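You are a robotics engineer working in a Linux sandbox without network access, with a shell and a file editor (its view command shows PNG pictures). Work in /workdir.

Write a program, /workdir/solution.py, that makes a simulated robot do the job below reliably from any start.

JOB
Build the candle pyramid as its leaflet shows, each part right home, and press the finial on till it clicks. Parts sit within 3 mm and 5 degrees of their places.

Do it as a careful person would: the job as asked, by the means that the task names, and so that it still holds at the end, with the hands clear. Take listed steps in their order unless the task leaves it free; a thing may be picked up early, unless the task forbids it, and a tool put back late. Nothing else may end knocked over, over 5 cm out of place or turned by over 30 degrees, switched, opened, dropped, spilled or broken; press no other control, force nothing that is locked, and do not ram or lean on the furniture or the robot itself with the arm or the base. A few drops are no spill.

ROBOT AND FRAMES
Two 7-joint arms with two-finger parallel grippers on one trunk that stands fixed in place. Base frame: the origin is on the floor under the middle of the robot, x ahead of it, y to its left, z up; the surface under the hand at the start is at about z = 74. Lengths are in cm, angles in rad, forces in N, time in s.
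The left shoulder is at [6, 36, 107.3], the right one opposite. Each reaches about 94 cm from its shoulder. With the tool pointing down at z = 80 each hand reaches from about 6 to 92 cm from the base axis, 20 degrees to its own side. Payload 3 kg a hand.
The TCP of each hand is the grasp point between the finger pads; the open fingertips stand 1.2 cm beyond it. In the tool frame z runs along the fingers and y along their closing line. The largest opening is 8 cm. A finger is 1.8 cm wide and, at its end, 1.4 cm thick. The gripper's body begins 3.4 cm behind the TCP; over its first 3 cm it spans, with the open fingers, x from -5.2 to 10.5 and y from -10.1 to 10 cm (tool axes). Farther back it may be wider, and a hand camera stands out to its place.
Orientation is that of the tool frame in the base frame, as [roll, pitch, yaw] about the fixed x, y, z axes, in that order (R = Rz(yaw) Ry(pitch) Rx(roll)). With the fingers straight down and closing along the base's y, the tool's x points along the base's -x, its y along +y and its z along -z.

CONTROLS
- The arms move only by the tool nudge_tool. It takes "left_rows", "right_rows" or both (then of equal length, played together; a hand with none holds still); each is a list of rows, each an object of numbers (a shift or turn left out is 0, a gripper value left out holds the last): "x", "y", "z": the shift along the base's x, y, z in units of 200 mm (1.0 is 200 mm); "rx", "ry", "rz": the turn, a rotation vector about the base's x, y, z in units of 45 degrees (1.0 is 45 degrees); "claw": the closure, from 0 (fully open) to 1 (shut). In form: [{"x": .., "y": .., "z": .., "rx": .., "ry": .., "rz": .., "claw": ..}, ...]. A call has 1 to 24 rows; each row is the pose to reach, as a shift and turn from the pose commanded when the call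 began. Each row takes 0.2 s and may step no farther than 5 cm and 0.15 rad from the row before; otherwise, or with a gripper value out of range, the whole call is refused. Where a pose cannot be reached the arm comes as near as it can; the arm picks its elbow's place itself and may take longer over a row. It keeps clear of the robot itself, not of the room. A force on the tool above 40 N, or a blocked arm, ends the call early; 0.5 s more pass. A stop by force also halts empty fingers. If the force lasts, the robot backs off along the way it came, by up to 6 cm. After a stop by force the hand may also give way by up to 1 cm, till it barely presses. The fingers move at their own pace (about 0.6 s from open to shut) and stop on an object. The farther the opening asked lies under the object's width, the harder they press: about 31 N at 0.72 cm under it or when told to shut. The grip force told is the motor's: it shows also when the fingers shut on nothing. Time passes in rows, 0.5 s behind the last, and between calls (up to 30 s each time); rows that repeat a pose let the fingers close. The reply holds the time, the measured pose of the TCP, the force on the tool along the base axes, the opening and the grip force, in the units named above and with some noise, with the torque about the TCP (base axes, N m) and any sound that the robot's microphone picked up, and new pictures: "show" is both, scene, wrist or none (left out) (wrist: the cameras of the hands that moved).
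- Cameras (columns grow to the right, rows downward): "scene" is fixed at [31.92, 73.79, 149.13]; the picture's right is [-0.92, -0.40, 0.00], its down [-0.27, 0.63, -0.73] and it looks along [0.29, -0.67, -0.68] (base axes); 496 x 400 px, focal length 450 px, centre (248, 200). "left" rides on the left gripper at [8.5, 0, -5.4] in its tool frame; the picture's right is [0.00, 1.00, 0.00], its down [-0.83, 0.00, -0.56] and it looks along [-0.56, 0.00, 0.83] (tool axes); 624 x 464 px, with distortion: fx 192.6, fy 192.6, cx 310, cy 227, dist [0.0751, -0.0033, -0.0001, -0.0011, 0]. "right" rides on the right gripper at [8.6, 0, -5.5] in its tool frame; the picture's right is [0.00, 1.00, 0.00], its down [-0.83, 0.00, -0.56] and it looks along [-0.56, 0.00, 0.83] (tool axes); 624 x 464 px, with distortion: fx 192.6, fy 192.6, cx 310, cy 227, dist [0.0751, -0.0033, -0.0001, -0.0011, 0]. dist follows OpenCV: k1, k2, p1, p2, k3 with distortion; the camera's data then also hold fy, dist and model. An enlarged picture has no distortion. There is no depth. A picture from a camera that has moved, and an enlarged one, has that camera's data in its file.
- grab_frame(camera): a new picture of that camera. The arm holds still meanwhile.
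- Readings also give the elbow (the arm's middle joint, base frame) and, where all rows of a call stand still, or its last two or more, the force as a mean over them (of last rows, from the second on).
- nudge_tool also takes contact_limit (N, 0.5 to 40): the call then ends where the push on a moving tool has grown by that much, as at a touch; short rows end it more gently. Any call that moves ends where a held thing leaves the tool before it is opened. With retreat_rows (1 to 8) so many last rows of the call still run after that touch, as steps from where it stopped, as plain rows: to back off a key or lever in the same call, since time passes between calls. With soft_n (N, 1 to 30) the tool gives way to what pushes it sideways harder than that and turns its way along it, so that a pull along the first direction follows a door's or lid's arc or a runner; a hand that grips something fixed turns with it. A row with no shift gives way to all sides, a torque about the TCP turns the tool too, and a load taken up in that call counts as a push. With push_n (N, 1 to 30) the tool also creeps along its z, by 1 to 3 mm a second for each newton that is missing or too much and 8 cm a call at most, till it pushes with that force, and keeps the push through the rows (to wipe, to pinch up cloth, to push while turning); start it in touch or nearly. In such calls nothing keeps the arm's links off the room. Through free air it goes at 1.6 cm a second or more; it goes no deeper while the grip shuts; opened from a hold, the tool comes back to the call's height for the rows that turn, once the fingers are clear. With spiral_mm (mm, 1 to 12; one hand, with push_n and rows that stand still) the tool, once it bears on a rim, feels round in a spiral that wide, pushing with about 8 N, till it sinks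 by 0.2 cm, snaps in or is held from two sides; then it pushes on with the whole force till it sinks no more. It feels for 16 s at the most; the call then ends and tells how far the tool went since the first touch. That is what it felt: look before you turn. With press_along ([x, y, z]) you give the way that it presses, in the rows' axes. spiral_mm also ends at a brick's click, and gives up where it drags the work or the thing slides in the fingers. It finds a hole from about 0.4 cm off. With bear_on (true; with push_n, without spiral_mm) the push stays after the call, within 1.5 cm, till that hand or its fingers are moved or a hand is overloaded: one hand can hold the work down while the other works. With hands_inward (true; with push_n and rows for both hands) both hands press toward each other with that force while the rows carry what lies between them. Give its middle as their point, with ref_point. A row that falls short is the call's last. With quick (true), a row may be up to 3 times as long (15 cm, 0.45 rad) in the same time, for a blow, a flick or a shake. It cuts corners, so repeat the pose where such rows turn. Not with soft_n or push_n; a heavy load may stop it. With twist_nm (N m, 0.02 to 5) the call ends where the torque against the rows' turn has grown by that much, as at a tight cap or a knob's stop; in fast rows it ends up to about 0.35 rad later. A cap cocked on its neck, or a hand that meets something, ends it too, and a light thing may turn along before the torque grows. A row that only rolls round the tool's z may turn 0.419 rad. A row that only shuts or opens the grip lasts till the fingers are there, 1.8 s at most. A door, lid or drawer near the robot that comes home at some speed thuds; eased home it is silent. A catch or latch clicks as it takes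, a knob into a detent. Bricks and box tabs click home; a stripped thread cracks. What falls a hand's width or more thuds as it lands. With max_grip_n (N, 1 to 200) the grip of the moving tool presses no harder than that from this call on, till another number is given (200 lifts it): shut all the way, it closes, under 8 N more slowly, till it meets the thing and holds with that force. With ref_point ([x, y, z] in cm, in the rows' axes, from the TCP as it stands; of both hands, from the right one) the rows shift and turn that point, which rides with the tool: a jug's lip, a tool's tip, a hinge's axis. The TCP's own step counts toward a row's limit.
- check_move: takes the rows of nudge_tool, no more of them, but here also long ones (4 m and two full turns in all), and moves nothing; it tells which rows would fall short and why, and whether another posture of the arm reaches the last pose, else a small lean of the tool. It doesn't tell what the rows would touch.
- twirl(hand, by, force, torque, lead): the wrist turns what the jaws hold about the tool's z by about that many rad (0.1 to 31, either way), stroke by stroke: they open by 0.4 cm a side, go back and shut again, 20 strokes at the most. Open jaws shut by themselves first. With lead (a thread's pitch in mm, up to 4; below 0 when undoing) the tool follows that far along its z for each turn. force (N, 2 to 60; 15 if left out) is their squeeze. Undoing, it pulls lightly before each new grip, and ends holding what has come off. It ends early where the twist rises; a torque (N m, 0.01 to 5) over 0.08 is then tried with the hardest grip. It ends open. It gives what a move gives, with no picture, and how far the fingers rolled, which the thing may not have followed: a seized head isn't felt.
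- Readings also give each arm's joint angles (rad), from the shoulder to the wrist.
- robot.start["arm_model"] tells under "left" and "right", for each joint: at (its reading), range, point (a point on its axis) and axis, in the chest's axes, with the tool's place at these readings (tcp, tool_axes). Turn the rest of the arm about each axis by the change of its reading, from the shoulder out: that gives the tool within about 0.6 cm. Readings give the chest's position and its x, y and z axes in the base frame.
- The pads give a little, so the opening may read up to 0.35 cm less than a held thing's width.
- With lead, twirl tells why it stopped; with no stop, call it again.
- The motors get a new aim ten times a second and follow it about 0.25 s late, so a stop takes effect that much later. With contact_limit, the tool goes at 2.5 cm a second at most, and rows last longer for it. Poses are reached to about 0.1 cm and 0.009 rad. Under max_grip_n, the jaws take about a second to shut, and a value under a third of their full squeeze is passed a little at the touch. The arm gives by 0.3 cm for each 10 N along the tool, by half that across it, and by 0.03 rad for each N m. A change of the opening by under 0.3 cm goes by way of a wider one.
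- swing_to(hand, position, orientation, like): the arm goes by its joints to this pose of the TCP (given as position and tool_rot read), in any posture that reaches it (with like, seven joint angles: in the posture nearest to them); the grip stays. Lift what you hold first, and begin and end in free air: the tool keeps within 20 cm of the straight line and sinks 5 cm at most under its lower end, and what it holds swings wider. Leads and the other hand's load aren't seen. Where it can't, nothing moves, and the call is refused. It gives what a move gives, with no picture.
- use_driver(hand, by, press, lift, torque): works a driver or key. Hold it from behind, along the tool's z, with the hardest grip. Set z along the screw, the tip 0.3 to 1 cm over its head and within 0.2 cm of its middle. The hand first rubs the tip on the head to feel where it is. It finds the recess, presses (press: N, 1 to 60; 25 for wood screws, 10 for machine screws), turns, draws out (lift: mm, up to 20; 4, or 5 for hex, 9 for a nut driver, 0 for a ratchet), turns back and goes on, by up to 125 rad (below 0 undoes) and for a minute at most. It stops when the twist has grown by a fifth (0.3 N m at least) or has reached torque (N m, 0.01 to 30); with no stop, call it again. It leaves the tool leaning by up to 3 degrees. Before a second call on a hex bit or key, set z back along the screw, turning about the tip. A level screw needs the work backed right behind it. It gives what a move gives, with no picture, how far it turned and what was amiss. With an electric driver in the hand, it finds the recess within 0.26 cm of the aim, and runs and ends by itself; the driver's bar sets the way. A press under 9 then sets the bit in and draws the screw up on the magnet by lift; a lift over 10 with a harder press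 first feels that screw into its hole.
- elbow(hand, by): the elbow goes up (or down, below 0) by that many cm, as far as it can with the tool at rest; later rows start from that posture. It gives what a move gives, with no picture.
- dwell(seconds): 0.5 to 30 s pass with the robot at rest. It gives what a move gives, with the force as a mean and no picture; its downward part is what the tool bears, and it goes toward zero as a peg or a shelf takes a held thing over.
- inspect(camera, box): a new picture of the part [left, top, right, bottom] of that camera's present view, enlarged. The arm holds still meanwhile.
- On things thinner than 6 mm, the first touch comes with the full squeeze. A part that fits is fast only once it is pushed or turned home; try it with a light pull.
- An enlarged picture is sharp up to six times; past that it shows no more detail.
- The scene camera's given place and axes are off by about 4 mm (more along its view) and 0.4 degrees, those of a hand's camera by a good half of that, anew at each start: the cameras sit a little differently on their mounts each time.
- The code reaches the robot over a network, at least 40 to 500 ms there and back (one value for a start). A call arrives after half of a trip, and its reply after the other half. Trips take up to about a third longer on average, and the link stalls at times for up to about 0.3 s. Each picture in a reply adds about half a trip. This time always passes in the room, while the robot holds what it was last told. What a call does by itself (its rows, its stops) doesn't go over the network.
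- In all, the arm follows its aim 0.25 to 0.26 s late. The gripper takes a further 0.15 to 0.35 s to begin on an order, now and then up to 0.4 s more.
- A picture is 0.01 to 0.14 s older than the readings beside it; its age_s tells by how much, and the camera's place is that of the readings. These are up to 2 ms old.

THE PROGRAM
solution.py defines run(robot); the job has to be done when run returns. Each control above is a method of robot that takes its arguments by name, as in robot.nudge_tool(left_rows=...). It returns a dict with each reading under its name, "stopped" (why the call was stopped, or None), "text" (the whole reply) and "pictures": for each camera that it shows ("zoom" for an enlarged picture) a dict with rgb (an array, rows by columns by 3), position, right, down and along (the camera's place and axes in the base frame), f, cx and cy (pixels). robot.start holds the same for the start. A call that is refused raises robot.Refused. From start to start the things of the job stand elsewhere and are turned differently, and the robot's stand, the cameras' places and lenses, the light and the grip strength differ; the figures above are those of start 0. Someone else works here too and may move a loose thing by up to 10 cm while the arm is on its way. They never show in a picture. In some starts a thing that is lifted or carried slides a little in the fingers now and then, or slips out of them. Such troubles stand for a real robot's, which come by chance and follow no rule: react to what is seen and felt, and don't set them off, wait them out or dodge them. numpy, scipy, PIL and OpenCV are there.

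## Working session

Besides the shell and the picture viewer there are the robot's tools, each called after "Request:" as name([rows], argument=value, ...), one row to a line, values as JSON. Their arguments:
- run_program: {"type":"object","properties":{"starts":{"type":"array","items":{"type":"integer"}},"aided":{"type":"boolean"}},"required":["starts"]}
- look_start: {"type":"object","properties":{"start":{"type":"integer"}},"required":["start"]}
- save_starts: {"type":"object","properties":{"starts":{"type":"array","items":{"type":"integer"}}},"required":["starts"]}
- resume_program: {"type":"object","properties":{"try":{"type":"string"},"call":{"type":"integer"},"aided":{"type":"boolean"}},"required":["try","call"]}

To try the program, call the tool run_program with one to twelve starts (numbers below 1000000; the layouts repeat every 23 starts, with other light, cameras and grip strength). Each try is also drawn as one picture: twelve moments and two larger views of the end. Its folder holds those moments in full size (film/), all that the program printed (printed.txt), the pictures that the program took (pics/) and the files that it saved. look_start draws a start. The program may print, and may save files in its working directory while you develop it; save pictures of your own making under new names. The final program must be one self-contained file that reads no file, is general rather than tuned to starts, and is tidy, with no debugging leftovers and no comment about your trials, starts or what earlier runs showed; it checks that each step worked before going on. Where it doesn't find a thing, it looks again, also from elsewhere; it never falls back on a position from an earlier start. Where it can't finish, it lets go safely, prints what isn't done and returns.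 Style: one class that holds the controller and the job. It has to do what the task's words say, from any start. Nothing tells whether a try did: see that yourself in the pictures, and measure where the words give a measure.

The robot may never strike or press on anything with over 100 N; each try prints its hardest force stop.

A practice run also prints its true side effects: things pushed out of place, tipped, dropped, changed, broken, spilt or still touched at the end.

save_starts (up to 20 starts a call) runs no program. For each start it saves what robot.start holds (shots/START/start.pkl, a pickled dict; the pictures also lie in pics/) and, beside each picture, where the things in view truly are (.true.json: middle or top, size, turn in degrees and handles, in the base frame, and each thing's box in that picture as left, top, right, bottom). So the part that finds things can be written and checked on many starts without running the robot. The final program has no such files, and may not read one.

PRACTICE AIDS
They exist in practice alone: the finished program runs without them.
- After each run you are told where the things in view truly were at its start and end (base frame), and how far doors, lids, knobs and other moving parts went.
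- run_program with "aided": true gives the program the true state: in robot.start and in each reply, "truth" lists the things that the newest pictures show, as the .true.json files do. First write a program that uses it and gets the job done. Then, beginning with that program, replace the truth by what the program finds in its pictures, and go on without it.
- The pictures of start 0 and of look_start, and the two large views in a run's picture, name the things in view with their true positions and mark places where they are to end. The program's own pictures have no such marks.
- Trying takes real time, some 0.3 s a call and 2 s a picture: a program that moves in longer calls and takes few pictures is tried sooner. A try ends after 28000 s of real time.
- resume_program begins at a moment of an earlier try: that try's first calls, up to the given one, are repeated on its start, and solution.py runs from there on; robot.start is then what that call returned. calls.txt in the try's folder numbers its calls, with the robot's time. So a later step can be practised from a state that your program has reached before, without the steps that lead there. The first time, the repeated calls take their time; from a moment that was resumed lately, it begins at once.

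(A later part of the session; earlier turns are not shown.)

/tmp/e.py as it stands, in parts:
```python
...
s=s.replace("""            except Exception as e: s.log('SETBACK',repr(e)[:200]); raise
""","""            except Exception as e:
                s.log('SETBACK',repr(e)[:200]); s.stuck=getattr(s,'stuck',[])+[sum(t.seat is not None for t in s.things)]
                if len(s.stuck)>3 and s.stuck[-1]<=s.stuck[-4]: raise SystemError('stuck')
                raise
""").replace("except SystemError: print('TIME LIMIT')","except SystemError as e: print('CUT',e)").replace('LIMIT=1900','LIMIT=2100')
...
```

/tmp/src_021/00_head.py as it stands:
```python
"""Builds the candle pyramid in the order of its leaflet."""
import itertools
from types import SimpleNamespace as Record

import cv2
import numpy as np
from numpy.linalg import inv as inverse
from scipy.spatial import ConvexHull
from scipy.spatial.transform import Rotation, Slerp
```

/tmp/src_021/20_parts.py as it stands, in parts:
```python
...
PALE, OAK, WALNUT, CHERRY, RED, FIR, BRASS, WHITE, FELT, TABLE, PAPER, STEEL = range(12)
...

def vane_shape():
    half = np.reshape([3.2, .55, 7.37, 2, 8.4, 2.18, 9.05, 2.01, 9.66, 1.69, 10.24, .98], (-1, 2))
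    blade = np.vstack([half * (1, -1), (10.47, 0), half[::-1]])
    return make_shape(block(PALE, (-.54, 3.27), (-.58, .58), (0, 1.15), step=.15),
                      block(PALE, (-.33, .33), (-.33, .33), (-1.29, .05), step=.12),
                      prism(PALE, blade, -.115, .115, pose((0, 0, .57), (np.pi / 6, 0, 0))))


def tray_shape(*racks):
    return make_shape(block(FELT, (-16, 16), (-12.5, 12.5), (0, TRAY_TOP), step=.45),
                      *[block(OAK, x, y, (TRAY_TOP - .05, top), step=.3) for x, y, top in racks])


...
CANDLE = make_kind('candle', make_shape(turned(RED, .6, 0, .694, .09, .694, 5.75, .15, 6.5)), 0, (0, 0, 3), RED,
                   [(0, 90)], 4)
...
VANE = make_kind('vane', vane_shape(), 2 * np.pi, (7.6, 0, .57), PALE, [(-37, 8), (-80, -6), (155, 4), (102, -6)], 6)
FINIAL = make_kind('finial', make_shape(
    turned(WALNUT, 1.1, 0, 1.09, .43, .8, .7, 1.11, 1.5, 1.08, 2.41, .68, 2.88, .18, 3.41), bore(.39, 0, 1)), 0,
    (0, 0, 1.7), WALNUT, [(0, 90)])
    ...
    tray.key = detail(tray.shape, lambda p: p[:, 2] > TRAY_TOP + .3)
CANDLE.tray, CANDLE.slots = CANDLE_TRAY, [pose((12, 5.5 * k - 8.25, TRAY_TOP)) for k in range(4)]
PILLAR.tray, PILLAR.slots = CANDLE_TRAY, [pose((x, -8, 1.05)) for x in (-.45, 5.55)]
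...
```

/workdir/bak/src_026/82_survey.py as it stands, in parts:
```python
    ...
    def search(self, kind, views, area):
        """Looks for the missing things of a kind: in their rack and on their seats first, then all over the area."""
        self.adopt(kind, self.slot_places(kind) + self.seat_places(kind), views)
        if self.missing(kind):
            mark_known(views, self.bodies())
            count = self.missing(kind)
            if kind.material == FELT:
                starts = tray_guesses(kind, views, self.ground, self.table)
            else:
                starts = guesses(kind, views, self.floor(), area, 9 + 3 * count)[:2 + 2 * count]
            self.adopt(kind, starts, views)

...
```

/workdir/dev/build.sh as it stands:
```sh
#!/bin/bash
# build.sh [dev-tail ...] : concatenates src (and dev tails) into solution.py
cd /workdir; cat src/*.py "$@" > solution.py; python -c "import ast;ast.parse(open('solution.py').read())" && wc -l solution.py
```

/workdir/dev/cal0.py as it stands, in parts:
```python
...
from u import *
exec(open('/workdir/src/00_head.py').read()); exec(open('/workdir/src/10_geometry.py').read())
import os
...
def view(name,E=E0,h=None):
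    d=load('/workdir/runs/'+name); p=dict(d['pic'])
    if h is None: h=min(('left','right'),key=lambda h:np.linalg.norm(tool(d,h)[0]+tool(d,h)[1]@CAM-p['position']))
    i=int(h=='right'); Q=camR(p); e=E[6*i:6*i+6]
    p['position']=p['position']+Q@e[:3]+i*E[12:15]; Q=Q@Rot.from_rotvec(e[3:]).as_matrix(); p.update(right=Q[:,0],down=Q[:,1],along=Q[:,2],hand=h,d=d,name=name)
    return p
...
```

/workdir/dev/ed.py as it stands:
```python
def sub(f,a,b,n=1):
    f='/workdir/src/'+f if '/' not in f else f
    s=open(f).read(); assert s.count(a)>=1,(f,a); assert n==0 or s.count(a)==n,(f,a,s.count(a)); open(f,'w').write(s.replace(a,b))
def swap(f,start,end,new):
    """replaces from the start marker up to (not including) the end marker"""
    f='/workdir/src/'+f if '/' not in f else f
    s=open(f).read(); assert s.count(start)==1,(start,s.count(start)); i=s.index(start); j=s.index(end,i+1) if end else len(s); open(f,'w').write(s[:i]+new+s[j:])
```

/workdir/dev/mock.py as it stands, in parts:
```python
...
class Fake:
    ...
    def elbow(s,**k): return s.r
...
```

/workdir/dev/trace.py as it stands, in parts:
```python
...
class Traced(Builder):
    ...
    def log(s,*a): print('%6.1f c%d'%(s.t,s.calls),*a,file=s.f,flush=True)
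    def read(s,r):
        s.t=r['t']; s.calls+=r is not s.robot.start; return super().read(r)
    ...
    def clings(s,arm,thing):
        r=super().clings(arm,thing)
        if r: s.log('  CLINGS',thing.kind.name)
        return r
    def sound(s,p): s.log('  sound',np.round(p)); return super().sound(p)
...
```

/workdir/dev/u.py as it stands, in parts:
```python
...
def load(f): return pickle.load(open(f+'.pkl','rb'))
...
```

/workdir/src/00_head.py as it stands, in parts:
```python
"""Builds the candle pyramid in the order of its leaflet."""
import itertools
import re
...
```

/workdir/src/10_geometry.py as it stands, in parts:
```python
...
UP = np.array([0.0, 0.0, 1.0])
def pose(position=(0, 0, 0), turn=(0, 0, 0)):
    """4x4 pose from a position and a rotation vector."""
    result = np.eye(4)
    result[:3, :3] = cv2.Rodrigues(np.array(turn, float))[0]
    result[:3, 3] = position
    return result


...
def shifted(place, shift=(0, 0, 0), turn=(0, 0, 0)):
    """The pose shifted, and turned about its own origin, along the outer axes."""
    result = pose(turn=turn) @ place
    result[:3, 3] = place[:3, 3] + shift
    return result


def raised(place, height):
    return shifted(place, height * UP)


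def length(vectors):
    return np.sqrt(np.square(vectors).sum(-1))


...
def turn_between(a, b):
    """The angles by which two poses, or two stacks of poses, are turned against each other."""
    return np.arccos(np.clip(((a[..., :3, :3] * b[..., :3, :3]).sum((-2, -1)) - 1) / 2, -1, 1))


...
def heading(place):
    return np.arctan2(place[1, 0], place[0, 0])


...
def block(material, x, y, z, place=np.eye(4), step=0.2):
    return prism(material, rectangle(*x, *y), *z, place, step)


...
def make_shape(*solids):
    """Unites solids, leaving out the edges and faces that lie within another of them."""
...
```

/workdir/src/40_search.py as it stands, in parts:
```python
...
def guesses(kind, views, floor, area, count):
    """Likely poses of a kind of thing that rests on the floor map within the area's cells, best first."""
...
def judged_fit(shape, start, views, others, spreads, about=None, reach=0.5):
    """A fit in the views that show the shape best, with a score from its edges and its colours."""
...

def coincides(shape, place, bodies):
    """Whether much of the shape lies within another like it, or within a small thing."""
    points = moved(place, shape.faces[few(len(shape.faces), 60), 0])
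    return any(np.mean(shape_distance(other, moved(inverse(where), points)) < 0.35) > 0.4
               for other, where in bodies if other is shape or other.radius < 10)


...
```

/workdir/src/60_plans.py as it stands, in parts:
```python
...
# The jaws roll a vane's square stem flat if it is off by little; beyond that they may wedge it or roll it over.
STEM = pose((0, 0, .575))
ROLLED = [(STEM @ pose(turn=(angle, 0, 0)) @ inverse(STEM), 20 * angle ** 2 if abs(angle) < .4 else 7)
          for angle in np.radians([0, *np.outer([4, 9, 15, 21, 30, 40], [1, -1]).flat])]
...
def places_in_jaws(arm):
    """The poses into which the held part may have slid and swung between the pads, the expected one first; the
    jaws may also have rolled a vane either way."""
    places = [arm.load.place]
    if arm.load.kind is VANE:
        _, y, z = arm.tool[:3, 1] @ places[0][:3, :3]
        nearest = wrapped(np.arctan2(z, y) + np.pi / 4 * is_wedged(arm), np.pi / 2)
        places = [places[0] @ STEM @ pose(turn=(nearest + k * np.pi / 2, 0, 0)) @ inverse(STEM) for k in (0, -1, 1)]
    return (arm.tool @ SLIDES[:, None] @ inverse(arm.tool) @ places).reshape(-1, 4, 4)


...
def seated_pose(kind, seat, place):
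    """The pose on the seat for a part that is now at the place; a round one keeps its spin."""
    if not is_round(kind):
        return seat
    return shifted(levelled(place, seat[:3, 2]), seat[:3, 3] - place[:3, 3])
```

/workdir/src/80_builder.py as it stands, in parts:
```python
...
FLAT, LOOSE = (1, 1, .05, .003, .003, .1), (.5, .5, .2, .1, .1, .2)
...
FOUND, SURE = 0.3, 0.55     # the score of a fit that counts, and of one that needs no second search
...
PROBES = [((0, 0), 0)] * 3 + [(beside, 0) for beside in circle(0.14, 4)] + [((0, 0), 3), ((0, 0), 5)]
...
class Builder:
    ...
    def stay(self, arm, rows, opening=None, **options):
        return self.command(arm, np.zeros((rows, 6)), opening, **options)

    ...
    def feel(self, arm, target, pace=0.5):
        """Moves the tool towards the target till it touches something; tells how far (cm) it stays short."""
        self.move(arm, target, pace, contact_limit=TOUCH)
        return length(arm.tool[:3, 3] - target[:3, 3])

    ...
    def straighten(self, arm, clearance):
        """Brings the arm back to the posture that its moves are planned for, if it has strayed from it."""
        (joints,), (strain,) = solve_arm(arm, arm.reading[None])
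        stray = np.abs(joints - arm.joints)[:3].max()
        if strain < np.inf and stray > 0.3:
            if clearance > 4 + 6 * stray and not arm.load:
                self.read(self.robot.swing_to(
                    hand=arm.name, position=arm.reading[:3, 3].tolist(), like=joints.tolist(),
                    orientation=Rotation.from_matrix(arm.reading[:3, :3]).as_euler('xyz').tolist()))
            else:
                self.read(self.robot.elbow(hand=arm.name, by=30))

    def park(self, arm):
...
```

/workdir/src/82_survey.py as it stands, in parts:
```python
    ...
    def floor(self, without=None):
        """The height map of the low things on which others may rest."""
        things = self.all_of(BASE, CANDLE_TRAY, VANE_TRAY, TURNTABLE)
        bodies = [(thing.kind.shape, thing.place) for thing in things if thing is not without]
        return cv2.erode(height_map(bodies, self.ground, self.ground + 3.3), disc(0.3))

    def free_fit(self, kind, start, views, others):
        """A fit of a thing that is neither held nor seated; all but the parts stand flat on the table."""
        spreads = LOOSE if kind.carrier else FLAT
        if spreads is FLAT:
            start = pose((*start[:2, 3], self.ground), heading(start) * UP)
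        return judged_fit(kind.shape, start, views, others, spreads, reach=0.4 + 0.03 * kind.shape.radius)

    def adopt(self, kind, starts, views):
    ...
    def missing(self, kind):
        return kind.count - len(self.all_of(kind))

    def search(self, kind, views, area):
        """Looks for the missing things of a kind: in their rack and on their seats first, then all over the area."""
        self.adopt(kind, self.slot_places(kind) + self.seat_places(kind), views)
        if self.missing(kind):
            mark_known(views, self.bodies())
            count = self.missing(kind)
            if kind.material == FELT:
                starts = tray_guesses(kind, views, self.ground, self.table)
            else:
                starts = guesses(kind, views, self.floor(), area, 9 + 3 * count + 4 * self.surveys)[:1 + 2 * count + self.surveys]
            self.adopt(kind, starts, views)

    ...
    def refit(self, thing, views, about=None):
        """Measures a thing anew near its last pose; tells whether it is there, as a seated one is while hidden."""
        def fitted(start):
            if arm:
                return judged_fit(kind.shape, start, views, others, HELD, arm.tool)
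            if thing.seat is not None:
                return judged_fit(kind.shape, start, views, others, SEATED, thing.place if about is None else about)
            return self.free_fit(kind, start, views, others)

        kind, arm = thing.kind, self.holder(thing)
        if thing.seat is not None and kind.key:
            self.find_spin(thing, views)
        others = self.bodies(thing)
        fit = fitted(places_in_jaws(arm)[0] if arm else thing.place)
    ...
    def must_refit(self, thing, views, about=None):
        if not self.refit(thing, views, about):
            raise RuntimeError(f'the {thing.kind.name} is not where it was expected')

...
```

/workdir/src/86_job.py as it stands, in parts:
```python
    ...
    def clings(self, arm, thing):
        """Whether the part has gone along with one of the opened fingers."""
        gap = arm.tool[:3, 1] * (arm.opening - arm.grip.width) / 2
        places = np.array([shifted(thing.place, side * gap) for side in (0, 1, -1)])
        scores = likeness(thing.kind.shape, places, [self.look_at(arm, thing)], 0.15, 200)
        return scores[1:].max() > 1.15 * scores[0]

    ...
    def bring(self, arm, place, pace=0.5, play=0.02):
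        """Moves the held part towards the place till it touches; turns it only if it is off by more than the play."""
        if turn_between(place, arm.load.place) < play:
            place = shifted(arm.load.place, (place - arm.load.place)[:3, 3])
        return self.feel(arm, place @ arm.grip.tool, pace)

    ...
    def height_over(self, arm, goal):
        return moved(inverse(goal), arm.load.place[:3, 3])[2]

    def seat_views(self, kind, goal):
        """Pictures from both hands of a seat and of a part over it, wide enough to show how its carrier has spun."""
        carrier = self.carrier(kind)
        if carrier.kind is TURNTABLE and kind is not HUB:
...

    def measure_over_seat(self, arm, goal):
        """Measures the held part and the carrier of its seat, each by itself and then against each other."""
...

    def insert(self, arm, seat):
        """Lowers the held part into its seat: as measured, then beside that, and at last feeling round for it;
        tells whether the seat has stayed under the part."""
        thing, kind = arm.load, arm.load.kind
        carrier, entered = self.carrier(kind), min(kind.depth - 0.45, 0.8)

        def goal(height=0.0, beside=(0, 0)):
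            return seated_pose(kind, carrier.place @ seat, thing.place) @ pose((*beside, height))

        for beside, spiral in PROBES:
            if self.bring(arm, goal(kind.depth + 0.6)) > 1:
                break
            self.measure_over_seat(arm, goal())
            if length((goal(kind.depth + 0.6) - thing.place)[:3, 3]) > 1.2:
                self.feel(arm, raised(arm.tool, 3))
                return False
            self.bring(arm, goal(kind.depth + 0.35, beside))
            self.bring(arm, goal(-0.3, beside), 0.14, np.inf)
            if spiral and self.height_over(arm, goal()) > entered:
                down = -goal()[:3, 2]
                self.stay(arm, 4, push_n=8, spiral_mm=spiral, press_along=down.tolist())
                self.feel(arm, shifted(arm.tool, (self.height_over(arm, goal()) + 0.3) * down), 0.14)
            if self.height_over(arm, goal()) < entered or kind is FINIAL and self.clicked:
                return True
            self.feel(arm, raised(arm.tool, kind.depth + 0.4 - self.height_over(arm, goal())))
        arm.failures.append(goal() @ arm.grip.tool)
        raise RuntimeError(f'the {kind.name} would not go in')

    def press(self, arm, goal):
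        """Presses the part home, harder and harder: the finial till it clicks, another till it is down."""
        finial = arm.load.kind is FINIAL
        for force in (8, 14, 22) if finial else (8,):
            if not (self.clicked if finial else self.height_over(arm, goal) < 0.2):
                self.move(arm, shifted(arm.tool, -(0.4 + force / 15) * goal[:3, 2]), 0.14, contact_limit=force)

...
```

```bash
cd /workdir && export OMP_NUM_THREADS=1 && python - <<'EOF'
exec(open('/workdir/dev/ed.py').read())
sub('20_parts.py','''def vane_shape():
''','''def vane_peg():
    return block(PALE, (-.33, .33), (-.33, .33), (-1.29, .05), step=.12)


def vane_shape():
''')
sub('20_parts.py','''    return make_shape(block(PALE, (-.54, 3.27), (-.58, .58), (0, 1.15), step=.15),
                      block(PALE, (-.33, .33), (-.33, .33), (-1.29, .05), step=.12),
''','''    return make_shape(block(PALE, (-.54, 3.27), (-.58, .58), (0, 1.15), step=.15), vane_peg(),
''')
sub('20_parts.py','''CANDLE.tray, CANDLE.slots''','''VANE_PEG = make_shape(vane_peg())
CANDLE.tray, CANDLE.slots''')
sub('40_search.py','''def coincides(''','''def peg_evidence(place, views, others):
    """How much the views speak for a vane's peg at the place, or against it; only the peg tells its way up."""
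    fit = judged_fit(VANE_PEG, place, views, [*others, (VANE.shape, place)], np.full(6, 0.015), reach=0.15)
    return fit.shown * (fit.score - 0.2)


def coincides(''')
sub('82_survey.py','''        spreads = LOOSE if kind.carrier else FLAT
        if spreads is FLAT:
            start = pose((*start[:2, 3], self.ground), heading(start) * UP)
        return judged_fit(kind.shape, start, views, others, spreads, reach=0.4 + 0.03 * kind.shape.radius)
''','''        def fitted(start):
            return judged_fit(kind.shape, start, views, others, LOOSE if kind.carrier else FLAT,
                              reach=0.4 + 0.03 * kind.shape.radius)

        fit = fitted(start if kind.carrier else pose((*start[:2, 3], self.ground), heading(start) * UP))
        if kind is VANE and fit.score > FOUND / 2:
            twin = fit.place @ stem_roll(np.pi)
            if peg_evidence(twin, views, others) > peg_evidence(fit.place, views, others) + 0.05:
                return fitted(twin)
        return fit
''')
sub('60_plans.py','''STEM = pose((0, 0, .575))
ROLLED = [(STEM @ pose(turn=(angle, 0, 0)) @ inverse(STEM), 20 * angle ** 2 if abs(angle) < .4 else 7)''','''ROLLED = [(stem_roll(angle), 20 * angle ** 2 if abs(angle) < .4 else 7)''')
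sub('60_plans.py','''places[0] @ STEM @ pose(turn=(nearest + k * np.pi / 2, 0, 0)) @ inverse(STEM) for k''','''places[0] @ stem_roll(nearest + k * np.pi / 2) for k''')
sub('20_parts.py','''def tray_shape(''','''def stem_roll(angle):
    """The motion that rolls a vane about its stem."""
    return pose((0, 0, .575), (angle, 0, 0)) @ pose((0, 0, -.575))


def tray_shape(''')
EOF
grep -n STEM src/*.py dev/*.py | cut -c1-120; sed -i 's/^TWIN=.*/TWIN=stem_roll(np.pi)/' dev/t_flip.py; timeout 550 python dev/t_flip.py 026_start126 | cut -c1-150 | awk '$2==22 || $2>212'; grep -n "SEAT vane\|SETBACK" runs/026_start123/log.txt | cut -c1-100
```

```text
dev/t_flip.py:3:TWIN=STEM@pose(turn=(np.pi,0,0))@inverse(STEM)
126 22 12  | -15.1 7.6 21.3)   own q0.66 c0.65 sh1.3 | twin q0.12 c0.82 sh3.2 | whole 0.72 0.72 0.23s
126 213 1  | -36.9 7.5 18.0)   own q0.59 c0.83 sh0.5 | twin q0.07 c0.37 sh0.8 | whole 0.78 0.78 0.02s
126 214 1  | -36.1 7.2 18.0)   own q0.71 c0.88 sh0.5 | twin q0.07 c0.35 sh0.8 | whole 0.80 0.80 0.02s
126 215 1  | -36.8 7.4 18.0)   own q0.71 c0.84 sh0.5 | twin q0.06 c0.32 sh0.8 | whole 0.77 0.77 0.02s
126 240 12  | 155.2 5.1 164.1)   own q0.60 c0.95 sh2.0 | twin q0.30 c0.12 sh0.8 | whole 0.75 0.75 0.14s
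126 243 1  | 154.3 4.2 164.4)   own q0.65 c0.96 sh0.8 | twin q0.29 c0.16 sh0.2 | whole 0.72 0.72 0.02s
126 244 1  | 154.1 4.6 164.2)   own q0.51 c0.93 sh0.7 | twin q0.40 c0.09 sh0.2 | whole 0.62 0.62 0.02s
126 247 1  | -7.2 6.9 119.6)   own q0.00 c0.00 sh0.0 | twin q0.00 c0.00 sh0.0 | whole 0.46 0.45 0.01s
126 248 1  | 154.1 4.2 89.6)   own q0.55 c0.93 sh0.7 | twin q0.33 c0.12 sh0.2 | whole 0.77 0.77 0.02s
126 249 1  | 153.9 4.2 90.0)   own q0.64 c0.95 sh0.8 | twin q0.48 c0.22 sh0.2 | whole 0.77 0.77 0.02s
126 250 1  | 153.8 4.5 89.9)   own q0.47 c0.92 sh0.7 | twin q0.49 c0.09 sh0.2 | whole 0.68 0.68 0.02s
126 253 1  | -43.9 14.8 77.2)   own q0.00 c0.00 sh0.0 | twin q0.00 c0.00 sh0.0 | whole 0.70 0.70 0.01s
126 254 1  | -36.0 7.0 77.0)   own q0.63 c0.77 sh0.2 | twin q0.05 c0.64 sh0.7 | whole 0.73 0.73 0.02s
126 255 1  | -36.2 7.0 76.9)   own q0.78 c0.80 sh0.3 | twin q0.05 c0.56 sh0.7 | whole 0.76 0.76 0.02s
126 256 1  | -36.3 7.3 76.9)   own q0.74 c0.76 sh0.3 | twin q0.08 c0.65 sh0.7 | whole 0.73 0.73 0.02s
442: 839.4 c446 SEAT vane left cost 0.0 seat 5  grip (2.20 -0.08 1.26 | -179.9 -11.8 -179.9) skew 0.
471: 885.4 c474 SEAT vane right cost 0.0 seat 3  grip (2.15 -0.02 1.47 | -179.9 6.5 0.1) skew 0.00 a
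493: 911.5 c493 SETBACK RuntimeError('the vane is not where it was expected') 
588:1048.6 c550 SEAT vane left cost 1.2 seat 0  grip (2.31 -0.02 1.10 | -179.3 -5.4 -179.8) skew 0.0
625:1098.9 c586 SEAT vane right cost 0.0 seat 3  grip (1.89 0.09 1.89 | -178.3 5.3 0.6) skew 0.00 as
665:1157.7 c624 SEAT vane right cost 4.0 seat 1  grip (2.02 -0.03 1.25 | 178.8 7.5 -179.8) skew 0.00
718:1249.6 c679 SEAT vane right cost 4.0 seat 4  grip (1.73 0.05 1.67 | -179.4 -7.4 0.3) skew 0.00 a
739:1273.3 c696 SETBACK RuntimeError('no vane is in sight') 
811:1328.2 c725 SETBACK RuntimeError('no vane is in sight') 
883:1392.5 c753 SETBACK RuntimeError('no vane is in sight') 
952:1447.1 c780 SETBACK RuntimeError('no vane is in sight') 
```

```bash
cd /workdir && sed -n 462,493p runs/026_start123/log.txt | cut -c1-210; cat dev/ins.py | head -30
```

```text
 860.8 c463   NOTE vane 5 off [0. 0. 0.] 0.0 deg
 860.8 c463 FETCH vane right cost 1.9 seat 3  grip (2.18 -0.00 1.32 | 180.0 6.0 -0.0) skew 0.00 asp | 0.0 0.0 0.0) goal (56.18 5.80 92.41 | -0.9 -0.6 -178.0) cpu 190
 871.2 c464    travel left (46.07 41.93 106.13 | -179.7 0.0 -179.5) [ 0.1 -0.4 -0.2  2.5 -0.1  1.  -0.1] planned [-0.1 -0.4 -0.1  2.5 -0.   1.  -0.1]
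 875.2 c465    travel right (61.62 -14.78 84.89 | 179.9 9.1 -90.0) [ 0.2  0.5  0.1  2.1  0.2  0.6 -1.4] planned [ 0.3  0.5  0.1  2.1  0.2  0.6 -1.4]
 875.2 c465    travel right (61.62 -14.78 84.89 | 179.9 9.1 -90.0) [ 0.2  0.5  0.1  2.1  0.2  0.6 -1.4] planned [ 0.3  0.5  0.1  2.1  0.2  0.6 -1.4]
 875.2 c466   fit#154 vane loose OK ['0.74/0.77'] sh 1.3 d [-0.1  -0.18 -0.04] [ 0.2 -0.2  0.2] (61.31 -12.75 76.66 | -0.2 3.2 -89.9)
 878.5 c469   fit#155 vane loose OK ['0.75/0.79'] sh 1.2 d [-0.04  0.01  0.12] [0.2 1.5 0.6] (61.27 -12.75 76.79 | -1.7 3.5 -89.3)
 883.6 c472    cmd r 2 {} (61.37 -14.95 78.12 | -179.8 9.3 -89.2) F [-0.2, 0.6, 0.6] w 1.12 13.4
 885.4 c474   fit#156 vane held OK ['0.65/0.70'] sh 1.0 d [ 0.02  0.02 -0.02] [-0.5  0.1 -0.1] (61.30 -12.82 80.29 | 0.1 2.7 -89.3)
 885.4 c474 SEAT vane right cost 0.0 seat 3  grip (2.15 -0.02 1.47 | -179.9 6.5 0.1) skew 0.00 asp | 0.0 0.0 0.0) goal (56.18 5.80 92.41 | -0.9 -0.6 -178.0) cpu 191
 891.8 c476    straighten right 0.1 [ 1.   0.3 -0.3  1.9  0.   0.8  0.7] [ 1.   0.3 -0.3  1.9  0.   0.8  0.7]
 891.8 c476    travel right (53.92 5.86 98.82 | 179.2 6.1 -177.9) [ 1.   0.3 -0.3  1.9  0.   0.8  0.7] planned [ 0.6  0.3  0.1  1.9 -0.1  0.8  0.8]
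 896.3 c477    travel left (73.25 16.33 113.83 | 179.4 36.6 73.3) [ 0.2  0.5 -0.1  1.2  0.7  1.5 -1.8] planned [ 0.1  0.5  0.1  1.2  0.6  1.5 -1.8]
 896.3 c477    post left True [20. 20. 19.] [ 0.2  0.5 -0.1  1.2  0.7  1.5 -1.8]
 896.3 c479   fit#157 vane held OK ['0.64/0.66'] sh 1.7 d [0.12 0.01 0.02] [ 1.  -0.  -0.3] (56.17 5.96 97.36 | -1.9 -0.3 -178.1)
 896.3 c481   spin hub 0.0
 896.3 c481   fit#158 hub seated OK ['0.65/0.72'] sh 1.0 d [ 0.06 -0.06 -0.05] [1.2 0.4 0.3] (58.22 5.84 90.54 | 2.1 0.9 2.3)
 898.3 c482    bring () rest [ 0.   -0.01  0.  ] 0.7 deg
 900.3 c483    bring () rest [ 0.09 -0.01 -0.06] 0.6 deg
 900.3 c485   spin hub -0.3
 900.3 c485   fit#159 hub seated OK ['0.64/0.70'] sh 1.1 d [0.02 0.03 0.02] [ 0.3  0.1 -0.1] (58.24 5.87 90.56 | 2.4 1.0 2.1)
 900.3 c485   fit#160 vane held OK ['0.68/0.71'] sh 1.3 d [-0.06 -0.07  0.02] [-2.2  0.5 -0.7] (56.32 5.54 94.21 | 0.2 -0.9 -178.8)
 900.3 c485    reg [-0.02  0.04  0.02]
 901.9 c486    bring () rest [ 0.06 -0.13 -0.  ] 0.3 deg
 905.0 c487    cmd r 14 {'contact_limit': 5} (54.07 5.57 94.26 | 176.9 6.0 -177.6) F [-0.2, -0.4, 1.5] w 1.12 13.1 TOUCH 12 
 905.0 c487    bring (0.14, inf) rest [ 0.01 -0.06  0.73] 0.3 deg
 908.4 c489    cmd r 2 {} (54.11 5.54 93.28 | 176.6 5.8 -177.6) F [0.1, 0.0, 0.7] w 2.28 0.1
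 911.5 c493   spin hub 0.0
 911.5 c493   fit#161 hub seated OK ['0.57/0.62'] sh 1.7 d [-0.   -0.05 -0.05] [ 0.1 -0.2  0.2] (58.20 5.84 90.50 | 2.5 0.9 2.3)
 911.5 c493   fit#162 vane loose FAILED ['0.05/0.16', '0.23/0.24', '0.18/0.24', '0.09/0.22', '0.05/0.13'] sh 2.3 d [0. 0. 0.] [-0. -0.  0.] (56.23 5.68 92.33 | -2.5 -0.9 -177.7)
 911.5 c493 TROUBLE RuntimeError('the vane is not where it was expected')
 911.5 c493 SETBACK RuntimeError('the vane is not where it was expected') 
"""ins.py RUN : per seating the heights (above home) at which each lowering ended"""
import sys,re,glob
for f in sorted(glob.glob('/workdir/runs/%s_start*/log.txt'%sys.argv[1])):
    o=[]
    for l in open(f):
        m=re.search(r' SEAT (\w+)',l)
        if m: o.append([m[1][:3],int(float(l.split()[0]))])
        m=re.search(r'bring \(0.14, inf\) rest \[(.*)\]',l)
        if m: o[-1].append('%.1f'%(float(m[1].split()[2])-.3))
        if 'spiral' in l and 'cmd' in l: o[-1].append('S')
        if 'soft_n' in l: o[-1].append('P')
        if 'NOTE' in l and 'None' in l and o: o[-1].append('NONE')
    print(f.split('/')[3][9:],' '.join(x[0]+('@%d'%x[1] if len(x)!=3 else '')+':'+','.join(x[2:]) for x in o if len(x)!=3 or len(sys.argv)>2),'(%d)'%len(o))
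```

```bash
cd /workdir; python - <<'EOF'
import re,glob,collections
import numpy as np
H=collections.defaultdict(list)
for f in sorted(glob.glob('/workdir/runs/02[56]_start*/log.txt')):
    L=open(f).read().split('\n'); kind=None
    for i,l in enumerate(L):
        m=re.search(r' SEAT (\w+)',l)
        if m: kind=m[1]
        m=re.search(r'bring \(0.14, inf\) rest \[(.*)\]',l)
        if m:
            h=float(m[1].split()[2])-.3; t='TOUCH' in L[i-1]
            H[kind].append('%.2f%s'%(h,'' if t else '!'))
for k,v in H.items():
    x=np.array([float(a.strip('!')) for a in v]); print(k,len(v),'untouched',sum('!' in a for a in v),np.round(np.percentile(x,[0,5,25,50,75,90]),2),[a for a in v if float(a.strip('!'))>.2 or '!' in a][:30])
EOF
grep -h "cmd . 2 {}" runs/026_start*/log.txt | grep -o "w 1\.1[0-9] [0-9.]*" | awk '{print int($3)}' | sort -n | uniq -c | tr '\n' ' '
```

```text
turntable 21 untouched 6 [-0.07 -0.01  0.01  0.02  0.03  0.06] ['-0.01!', '0.03!', '0.00!', '2.73', '0.01!', '0.01!', '0.02!']
acorn 23 untouched 3 [-0.09 -0.09 -0.04 -0.01  0.03  0.68] ['0.97', '0.84', '1.07', '-0.04!', '-0.01!', '-0.01!']
fir 24 untouched 5 [-0.1  -0.08 -0.02  0.    0.02  1.  ] ['0.00!', '1.04', '0.99', '0.00!', '-0.04!', '1.09', '1.00', '-0.06!', '0.03!']
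toadstool 20 untouched 3 [-0.07 -0.07 -0.03 -0.01  0.01  0.04] ['-0.07!', '-0.07!', '-0.05!']
candle 96 untouched 6 [-0.06 -0.02  0.01  0.03  0.06  1.35] ['1.40', '1.28', '1.38', '1.36', '1.34', '-0.06!', '1.24', '1.36', '0.03!', '0.03!', '1.41', '1.40', '1.45', '1.34', '1.42', '1.42', '1.44', '1.26', '-0.05!', '-0.01!', '1.32', '-0.01!']
pillar 43 untouched 5 [-0.03 -0.03 -0.01  0.01  0.02  0.05] ['-0.01!', '1.35', '0.01!', '-0.01!', '1.34', '-0.01!', '1.34', '0.00!']
bridge 22 untouched 1 [-0.07 -0.02  0.01  0.04  0.05  0.41] ['3.30', '0.45', '3.10', '0.00!']
hub 24 untouched 9 [-0.07 -0.05 -0.02  0.    0.06  2.86] ['0.02!', '-0.03!', '2.94', '-0.02!', '2.91', '2.86', '0.03!', '-0.03!', '0.01!', '-0.05!', '2.86', '-0.03!', '-0.07!']
vane 167 untouched 55 [-0.17 -0.09 -0.04  0.02  1.2   1.32] ['1.28', '1.29', '1.34', '-0.02!', '-0.07!', '1.12', '-0.01!', '-0.04!', '1.22', '-0.05!', '1.21', '1.33', '1.31', '1.35', '1.32', '1.29', '1.22', '1.28', '1.08', '1.28', '1.14', '1.30', '1.13', '-0.07!', '2.58', '2.41', '2.50', '2.51', '2.54', '2.48']
finial 26 untouched 8 [-0.13 -0.12 -0.04  0.05  1.02  1.08] ['-0.06!', '-0.08!', '0.95', '1.08', '-0.01!', '1.08', '1.07', '1.06', '1.09', '1.02', '1.04', '0.05!', '-0.13!', '1.02', '-0.05!', '-0.13!', '0.02!']
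      1 13       1 14       3 15       2 16       1 17       8 18       5 19       2 20       5 21       7 22       3 23       1 25      12 26       8 27       2 28       5 31       7 32 
```

```bash
cd /workdir && export OMP_NUM_THREADS=1 && python - <<'EOF'
exec(open('/workdir/dev/ed.py').read())
swap('86_job.py','    def insert(','    def press(','''    def insert(self, arm, seat):
        """Lowers the held part into its seat: as measured, then beside that, and at last feeling round for it.
        Tells whether it is in; it is lifted clear if the seat has moved off or the part has swung in the fingers."""
        thing, kind = arm.load, arm.load.kind
        carrier, entered = self.carrier(kind), min(kind.depth - 0.45, 0.8)

        def goal(height=0.0, beside=(0, 0)):
            return seated_pose(kind, carrier.place @ seat, thing.place) @ pose((*beside, height))

        for beside, spiral in PROBES:
            if self.bring(arm, goal(kind.depth + 0.6)) > 1:
                break
            self.measure_over_seat(arm, goal())
            if length((goal(kind.depth + 0.6) - thing.place)[:3, 3]) < 1.2:
                self.bring(arm, goal(kind.depth + 0.35, beside))
                self.bring(arm, goal(-0.3, beside), 0.14, np.inf)
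                if spiral and self.height_over(arm, goal()) > entered:
                    down = -goal()[:3, 2]
                    self.stay(arm, 4, push_n=8, spiral_mm=spiral, press_along=down.tolist())
                    self.feel(arm, shifted(arm.tool, (self.height_over(arm, goal()) + 0.3) * down), 0.14)
                if self.height_over(arm, goal()) < entered:
                    self.must_refit(thing, self.seat_views(kind, goal()))
                if self.height_over(arm, goal()) < entered or kind is FINIAL and self.clicked:
                    return True
                self.feel(arm, raised(arm.tool, kind.depth + 0.4 - self.height_over(arm, goal())))
            if length((goal(kind.depth + 0.6) - thing.place)[:3, 3]) > 1.2 or turn_between(goal(), thing.place) > 0.25:
                self.feel(arm, raised(arm.tool, 3))
                return False
        arm.failures.append(goal() @ arm.grip.tool)
        raise RuntimeError(f'the {kind.name} would not go in')

''')
sub('86_job.py','return scores[1:].max() > 1.15 * scores[0]','return scores[1:].max() > max(1.15 * scores[0], 0.15)')
EOF
ls runs/026_start128; grep -rh -i "hardest" runs/02[456]_start*/*.txt runs/02[456]_start*/*.json 2>/dev/null | grep -v "^ *[0-9.]* c" | cut -c1-140 | sort | uniq -c | head -20; grep -n -B6 -A3 "40 N\|over 40\|SETBACK" runs/026_start128/log.txt | cut -c1-220 | head -90
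```

```text
calls.txt
film
film.png
fits.pkl
lay1.pkl
lay2.pkl
lay3.pkl
lay5.pkl
log.txt
pics
printed.txt
solution.py
346- 588.6 c327    cmd r 2 {} (65.76 -11.61 86.77 | 179.7 -0.5 134.7) F [0.3, 0.3, -0.1] w 3.42 0.1
347- 591.6 c331   fit#111 base loose OK ['0.53/0.62'] sh 0.7 d [-0.01 -0.01 -0.01] [ 0.  0. -0.] (65.53 -3.64 73.99 | -0.1 -0.0 89.4)
348- 591.6 c331   fit#112 pillar loose OK ['0.59/0.64'] sh 1.6 d [ 0.03  0.   -0.02] [-0.1  0.  -1.4] (65.47 -11.44 74.82 | -0.0 -0.1 -46.6)
349- 591.6 c331   NOTE pillar 0 off [ 0.03  0.   -0.02] 0.1 deg
350- 591.6 c331 FETCH pillar left cost 13.9 seat None aside grip (-0.73 0.00 11.67 | 180.0 77.0 180.0) skew 0.00 asp | 0.0 0.0 -120.0) goal (53.16 22.50 75.70 | -0.0 90.0 0.0) cpu 138
351- 615.9 c332 TROUBLE Refused('it found no way there; nothing moved')
352: 615.9 c332 SETBACK Refused('it found no way there; nothing moved') Traceback (most recent call last):
353-  File "solution.py", line 2257, in logged
354-    try: action(*a)
355-         ~~~~~~^^^^
--
604- 936.3 c498   NOTE hub 0 off [-0.   -0.02  0.02] 0.3 deg
605- 936.3 c498 FETCH vane right cost 4.6 seat 5  grip (2.18 0.00 1.32 | 180.0 -6.0 180.0) skew 0.00 asp | 21.0 0.0 0.0) goal (67.57 -4.11 92.33 | -0.2 0.1 -14.7) cpu 214
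606- 944.5 c499    travel right (46.47 -11.40 83.04 | -164.5 -13.7 -117.7) [ 0.7  0.3 -0.1  2.4 -0.6  0.6 -0. ] planned [ 0.6  0.3  0.   2.4 -0.6  0.6  0. ]
607- 944.5 c500   fit#175 vane loose OK ['0.76/0.78'] sh 1.1 d [ 0.01  0.06 -0.14] [ 0.7 -0.5 -0. ] (46.00 -13.82 75.10 | -36.2 7.3 64.2)
608- 947.8 c503   fit#176 vane loose OK ['0.72/0.75'] sh 1.0 d [0.04 0.01 0.04] [-0.4 -0.3  0. ] (46.04 -13.82 75.14 | -36.6 7.5 64.1)
609- 951.6 c505    cmd r 10 {'contact_limit': 5} (46.55 -11.57 76.46 | -163.9 -13.3 -117.9) F [-0.4, 0.3, 0.5] w 2.36 0.0 TOUCH 10 
610: 952.7 c506    cmd r 2 {} (46.63 -11.55 76.59 | -163.9 -13.0 -117.8) F [-0.4, -0.3, 0.7] w 1.14 15.7 stopped in row 1 (right hand): the force on the tool passed its limit at 40 N (the readings are from after the stop
611- 954.5 c508   fit#177 vane held OK ['0.38/0.41', '0.25/0.28', '0.14/0.18', '0.12/0.15'] sh 0.8 d [-0.14  0.26 -0.09] [ 0.2  0.5 -1. ] (45.93 -13.60 78.52 | -15.3 7.3 62.8)
612- 954.5 c508 SEAT vane right cost 0.0 seat 5  grip (1.91 -0.20 1.84 | -179.3 -5.7 -179.1) skew 0.00 asp | 0.0 0.0 0.0) goal (67.57 -4.11 92.33 | -0.2 0.1 -14.7) cpu 216
613- 960.4 c509    travel right (69.37 -4.73 98.99 | -179.3 -6.1 166.3) [ 0.5  0.6 -0.1  1.4  0.1  1.2  0.6] planned [0.4 0.6 0.  1.4 0.  1.3 0.7]
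--
791-1244.6 c689    cmd l 2 {} (58.27 28.45 76.95 | -164.7 -6.7 135.5) F [-0.8, -0.1, 0.0] w 2.32 0.1
792-1247.6 c692   fit#233 vane loose OK ['0.69/0.72'] sh 0.9 d [ 0.33  0.14 -0.1 ] [ 0.5 -1.5 -1.7] (56.74 29.79 75.96 | -35.6 7.3 -46.5)
793-1247.6 c692 FETCH vane left cost 4.3 seat 0  grip (2.10 0.00 1.32 | 180.0 0.0 180.0) skew 0.00 asp | 21.0 0.0 0.0) goal (66.88 -2.12 92.39 | -1.1 -1.0 44.4) cpu 263
794-1250.3 c693    travel left (58.59 28.60 83.89 | -165.5 -7.2 133.3) [-0.   0.4  0.1  2.1  0.1  0.9 -0.7] planned [-0.   0.4  0.1  2.1  0.1  0.9 -0.7]
795-1250.3 c694   fit#234 vane loose OK ['0.70/0.73'] sh 1.1 d [ 0.   -0.01 -0.  ] [-0.1 -0.   0.1] (56.74 29.77 75.96 | -35.6 7.2 -46.4)
796-1253.4 c697   fit#235 vane loose OK ['0.69/0.72'] sh 0.9 d [0.03 0.01 0.04] [-0.3  0.5 -0.1] (56.77 29.78 76.00 | -36.2 7.3 -46.6)
797:1258.0 c700    cmd l 2 {} (58.75 28.62 77.13 | -164.7 -7.0 133.7) F [-0.5, -0.6, 2.1] w 1.17 15.8 stopped in row 1 (left hand): the force on the tool passed its limit at 40 N (the readings are from after the stop); t
798-1260.5 c701   SECURE vane 1.17
799-1261.7 c702    cmd l 2 {} (58.72 28.68 80.58 | -164.7 -6.9 133.7) F [-0.2, 1.1, 0.4] w 0.67 0.1
800-1261.7 c702 TROUBLE RuntimeError('the vane slipped out of the fingers')
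801:1261.7 c702 SETBACK RuntimeError('the vane slipped out of the fingers') 
802-1264.1 c703 SURVEY
803-1267.8 c704    travel left (56.56 12.34 107.05 | 179.9 -0.2 -128.2) [ 0.3  0.   0.1  2.  -0.   1.1  1.3] planned [ 0.2  0.   0.2  2.  -0.   1.1  1.3]
804-1270.7 c706    travel left (78.53 11.72 106.91 | -179.8 -0.1 -128.5) [ 0.3  0.8  0.1  0.9 -0.   1.5  1.2] planned [ 0.3  0.8  0.1  0.9 -0.1  1.5  1.3]
--
867-1311.4 c731      fir tree 0 (69.03 -5.70 77.13 | 0.0 -0.0 133.9)
868-1311.4 c731      toadstool 0 (65.60 0.32 77.13 | -0.0 -0.0 -135.6)
869-1311.4 c731      acorn 0 (62.10 -5.67 77.13 | 0.0 -0.0 77.5)
870-1311.4 c731      finial None (78.79 -48.17 74.00 | 0.1 -0.1 3.0)
871-1311.4 c731     cal (-0.08 -0.22 -0.06 | -0.2 0.0 0.1) [0. 0. 0.] [0.06 0.05 0.02]
872-1311.4 c731     cal (-0.27 0.06 -0.19 | -0.1 0.0 0.2) [ 0.06  0.02 -0.  ] [ 0.2  -0.08  0.4 ]
873:1311.4 c731 SETBACK RuntimeError('no vane is in sight') 
874-1311.4 c731 SURVEY
875:1324.7 c732 SETBACK Refused('it found no way there; nothing moved') Traceback (most recent call last):
876-  File "solution.py", line 2257, in logged
877-    try: action(*a)
878-         ~~~~~~^^^^
```

```bash
cd /workdir && export OMP_NUM_THREADS=1 && cat src/00_head.py && python - <<'EOF'
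exec(open('/workdir/dev/ed.py').read())
sub('80_builder.py','''                self.read(self.robot.swing_to(
                    hand=arm.name, position=arm.reading[:3, 3].tolist(), like=joints.tolist(),
                    orientation=Rotation.from_matrix(arm.reading[:3, :3]).as_euler('xyz').tolist()))
            else:
                self.read(self.robot.elbow(hand=arm.name, by=30))
''','''                with contextlib.suppress(self.robot.Refused):
                    self.read(self.robot.swing_to(
                        hand=arm.name, position=arm.reading[:3, 3].tolist(), like=joints.tolist(),
                        orientation=Rotation.from_matrix(arm.reading[:3, :3]).as_euler('xyz').tolist()))
                    return
            self.read(self.robot.elbow(hand=arm.name, by=30))
''')
sub('00_head.py','import itertools','import contextlib\nimport itertools')
sub('82_survey.py','''                starts = guesses(kind, views, self.floor(), area, 9 + 3 * count + 4 * self.surveys)[:1 + 2 * count + self.surveys]
''','''                starts = guesses(kind, views, self.floor(), area, 9 + 3 * count)[:2 + 2 * count]
''')
sub('82_survey.py','''            count = self.missing(kind)
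''','''            count = self.missing(kind) + (self.surveys > 1)
''')
sub('/workdir/dev/trace.py','''        r=super().clings(arm,thing)
        if r: s.log('  CLINGS',thing.kind.name)
''','''        global likeness
        keep=likeness; got=[]
        def likeness(*a): got.append(keep(*a)); return got[-1]
        try: r=super().clings(arm,thing)
        finally: likeness=keep
        s.log('  CLINGS' if r else '  free',thing.kind.name,np.round(got[0],2))
''')
EOF
sed -n 340,352p runs/026_start128/log.txt | cut -c1-200 | grep travel; grep -n "straighten" runs/026_start*/log.txt | awk '{print $1}' | cut -d: -f1 | uniq -c; grep -n "straighten\|travel left" runs/026_start128/log.txt | awk '$2>560 && $2<700' | cut -c1-200 | head -12; cat dev/mock.py | head -70 | cut -c1-200
```

```text
"""Builds the candle pyramid in the order of its leaflet."""
import itertools
import re
from types import SimpleNamespace as Record

import cv2
import numpy as np
from numpy.linalg import inv as inverse
from scipy.linalg import block_diag
from scipy.spatial import ConvexHull
from scipy.spatial.transform import Rotation, Slerp

     16 runs/026_start116/log.txt
     31 runs/026_start121/log.txt
     34 runs/026_start123/log.txt
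     18 runs/026_start124/log.txt
     34 runs/026_start126/log.txt
     49 runs/026_start128/log.txt
     21 runs/026_start129/log.txt
     23 runs/026_start130/log.txt
     24 runs/026_start131/log.txt
     41 runs/026_start134/log.txt
334: 579.1 c316    travel left (36.36 -28.15 94.75 | 179.7 50.4 173.6) [-1.  -1.   2.   1.8 -0.1  0.5  1.4] planned [-0.9 -1.1  2.   1.8  0.2  0.5  1.2]
410: 623.0 c334    travel left (51.18 19.67 106.95 | -179.8 0.1 128.4) [ 0.1 -0.2  0.3  2.3  0.1  1.  -0.6] planned [ 0.2 -0.2  0.2  2.3  0.   1.  -0.6]
411: 625.6 c336    travel left (77.49 17.50 107.03 | 179.9 -0.2 128.5) [ 0.1  0.7  0.2  1.1 -0.1  1.4 -0.6] planned [ 0.2  0.7  0.1  1.1 -0.1  1.4 -0.6]
412: 628.6 c338    travel left (75.21 45.74 106.84 | 179.8 0.0 128.3) [-0.2  0.5  0.1  1.4 -0.1  1.3 -1. ] planned [-0.2  0.5  0.1  1.4 -0.   1.3 -1. ]
413: 631.0 c340    travel left (51.10 49.46 107.11 | 179.9 0.2 128.7) [-0.3 -0.2  0.   2.3  0.   1.  -1.2] planned [-0.3 -0.2  0.1  2.3  0.   1.  -1.2]
414: 635.5 c343    straighten right 26.1 [ 0.8 -0.1 -0.3  2.2 -0.   1.  -0.4] [ 0.4 -0.1  0.   2.2  0.   1.  -0.4]
420: 649.5 c351    travel left (67.05 12.07 94.57 | 179.5 50.6 38.3) [-0.1  0.9  0.4  1.2  0.4  1.7 -2.3] planned [ 0.   0.9  0.2  1.2  0.5  1.7 -2.3]
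424: 661.0 c357    straighten left 13.9 [ 1.8  0.4 -1.   2.2 -0.9  0.7  2.1] [ 1.8  0.4 -1.   2.2 -0.9  0.7  2.1]
425: 661.0 c357    travel left (50.51 0.90 94.51 | 179.0 50.3 -152.1) [ 1.8  0.4 -1.   2.2 -0.9  0.7  2.1] planned [-1.  -0.8  1.8  2.3 -0.2  0.5  1.6]
480: 694.4 c362    straighten left 2.9 [-0.6  0.7  0.8  2.   1.5  0.8 -2.5] [-0.   0.5  0.1  2.   1.8  1.1 -2.5]
481: 694.4 c362    travel left (69.32 15.28 93.80 | -179.3 77.4 110.9) [-0.   0.5  0.1  2.   1.8  1.1 -2.5] planned [-0.1  0.5  0.2  2.   1.7  1.1 -2.5]
exec(open('/workdir/dev/load.py').read())
KINDS={k.name:k for k in [BASE,VANE_TRAY,CANDLE_TRAY,LEAFLET]+STEPS}
class Cut(BaseException): pass
def cut(ok):
    if not ok: raise Cut
def register(*a): pass
class Fake:
    Refused=ValueError
    def __init__(s,st):
        s.start=pickle.load(open(f'/workdir/shots/{st}/start.pkl','rb')); s.r=dict(s.start); s.arms={h:make_arm(h,s.start) for h in('left','right')}; s.t=0; s.width=1; s.bad=0; s.b=None
    def nudge_tool(s,left_rows=None,right_rows=None,**k):
        h='left' if left_rows else 'right'; rows=left_rows or right_rows; T=tool_pose(h,s.r); last=T; assert len(rows)<=24; Ns=[]
        for r in rows:
            N=shifted(T,20*np.array([r['x'],r['y'],r['z']]),np.pi/4*np.array([r['rx'],r['ry'],r['rz']])); assert length(N[:3,3]-last[:3,3])<=5 and turn_between(N,last)<=.15; last=N; Ns.append(N)
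        q,c=solve_arm(s.arms[h],np.array(Ns)); s.bad+=np.isinf(c).sum()
        s.t+=.2*len(rows)+.8
        if 'claw' in r: s.r[h+'_width']=max(8*(1-r['claw']),s.width); s.r[h+'_gripper_force']=20
        s.r[h+'_position']=N[:3,3]; s.r[h+'_tool_rot']=Rotation.from_matrix(N[:3,:3]).as_euler('xyz'); s.r[h+'_joint angles']=q[-1]; s.r['stopped']=None; s.r['text']=''; return s.r
    def elbow(s,**k): return s.r
class Mock(Builder):
    def clings(s,*a): return False
    def straighten(s,*a): pass
    def survey(s):
        if not s.things:
            d=pickle.load(open(f'/workdir/dev/lay{s.st}.pkl','rb')); s.things=[Record(kind=KINDS[n],place=p,seat=None,aside=False) for n,p in d['things']]; s.clutter=d['clutter']; s.table=d['table']; 
        elif s.surveys==0: raise Cut
    def snap(s,*a): return None
    def refit(s,t,*a):
        if s.holder(t): s.relocate(t,t.place)
        return True
    def find_spin(s,*a): pass
    def fetch(s,m):
        cut(len(s.out)<34)
        s.robot.width=m.grip.width-.05+.4*(m.thing.kind is VANE and turn_between(m.aspect,np.eye(4))>.4); s.out.append('%s%s%s%.0f'%(m.thing.kind.name[:3],m.arm.name[0].upper()+('/' if m.skew else '')
    def lay_down(s,m):
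        super().lay_down(m)
        if m.arm.load: return
        s.out[-1]+="v"; m.thing.place=righted(m.thing.kind,m.rest); cut(len(s.out)<34); s.fall(m.thing)
    def fall(s,t):
        if t.kind is VANE and t.place[2,0]<-.7:
            s.out[-1]+='TIP'; tip=moved(t.place,np.array([10.47,0,.57])); p=spin(heading(t.place))@VANE.rests[1]; p[:3,3]=tip-p[:3,:3]@[10.47,0,.57]; t.place=settled(VANE.shape,p[None],s.floor())[0]
    def lifts_rack(s,*a): return False
    def press(s,arm,goal): s.clicked=arm.load.kind is FINIAL
    def shove(s,m): s.out.append('%s%s%.0f(%.0f)'%(m.thing.kind.name[:4].upper(),m.arm.name[0].upper(),np.degrees(turn_of(m.places[-1]@inverse(m.places[0]))[2]),m.cost)); s.robot.width=m.grip.width-.0
    def side_views(s,*a): return []
    def take_post(s,*a):
        ok=super().take_post(*a)
        if not ok: s.out[-1]+='?'
        return ok
    def park(s,a): s.out[-1]+='p'; super().park(a)
if __name__=='__main__':
  for st in map(int,sys.argv[1:]):
    t=time.process_time(); b=Mock(Fake(st)); b.st=st
    try: b.build()
    except Cut: pass
    pickle.dump(dict(things=[(t.kind.name,t.place) for t in b.things],seats=[t.seat for t in b.things],clutter=b.clutter,table=b.table),open(f'/tmp/end{st}.pkl','wb'))
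    print(st,'cpu %.0f sim %.0f bad %d'%(time.process_time()-t,b.robot.t,b.robot.bad),*b.out,flush=True)
```

```bash
cd /workdir && export OMP_NUM_THREADS=1
dev/build.sh dev/trace.py && awk 'length>120' src/*.py | head; timeout 500 python dev/mock.py 2
```

```text
2377 solution.py
The pyramid is built.
2 cpu 51 sim 780 bad 0 vanL*23v turL1 toaL4 firR6p acoL4 canL0p canL0 canL0 canL0 pilL0 pilL0 briR2p hubR1 vanL2p vanL2p vanL3 vanR3p vanL3p vanL5 finL1ppp
```

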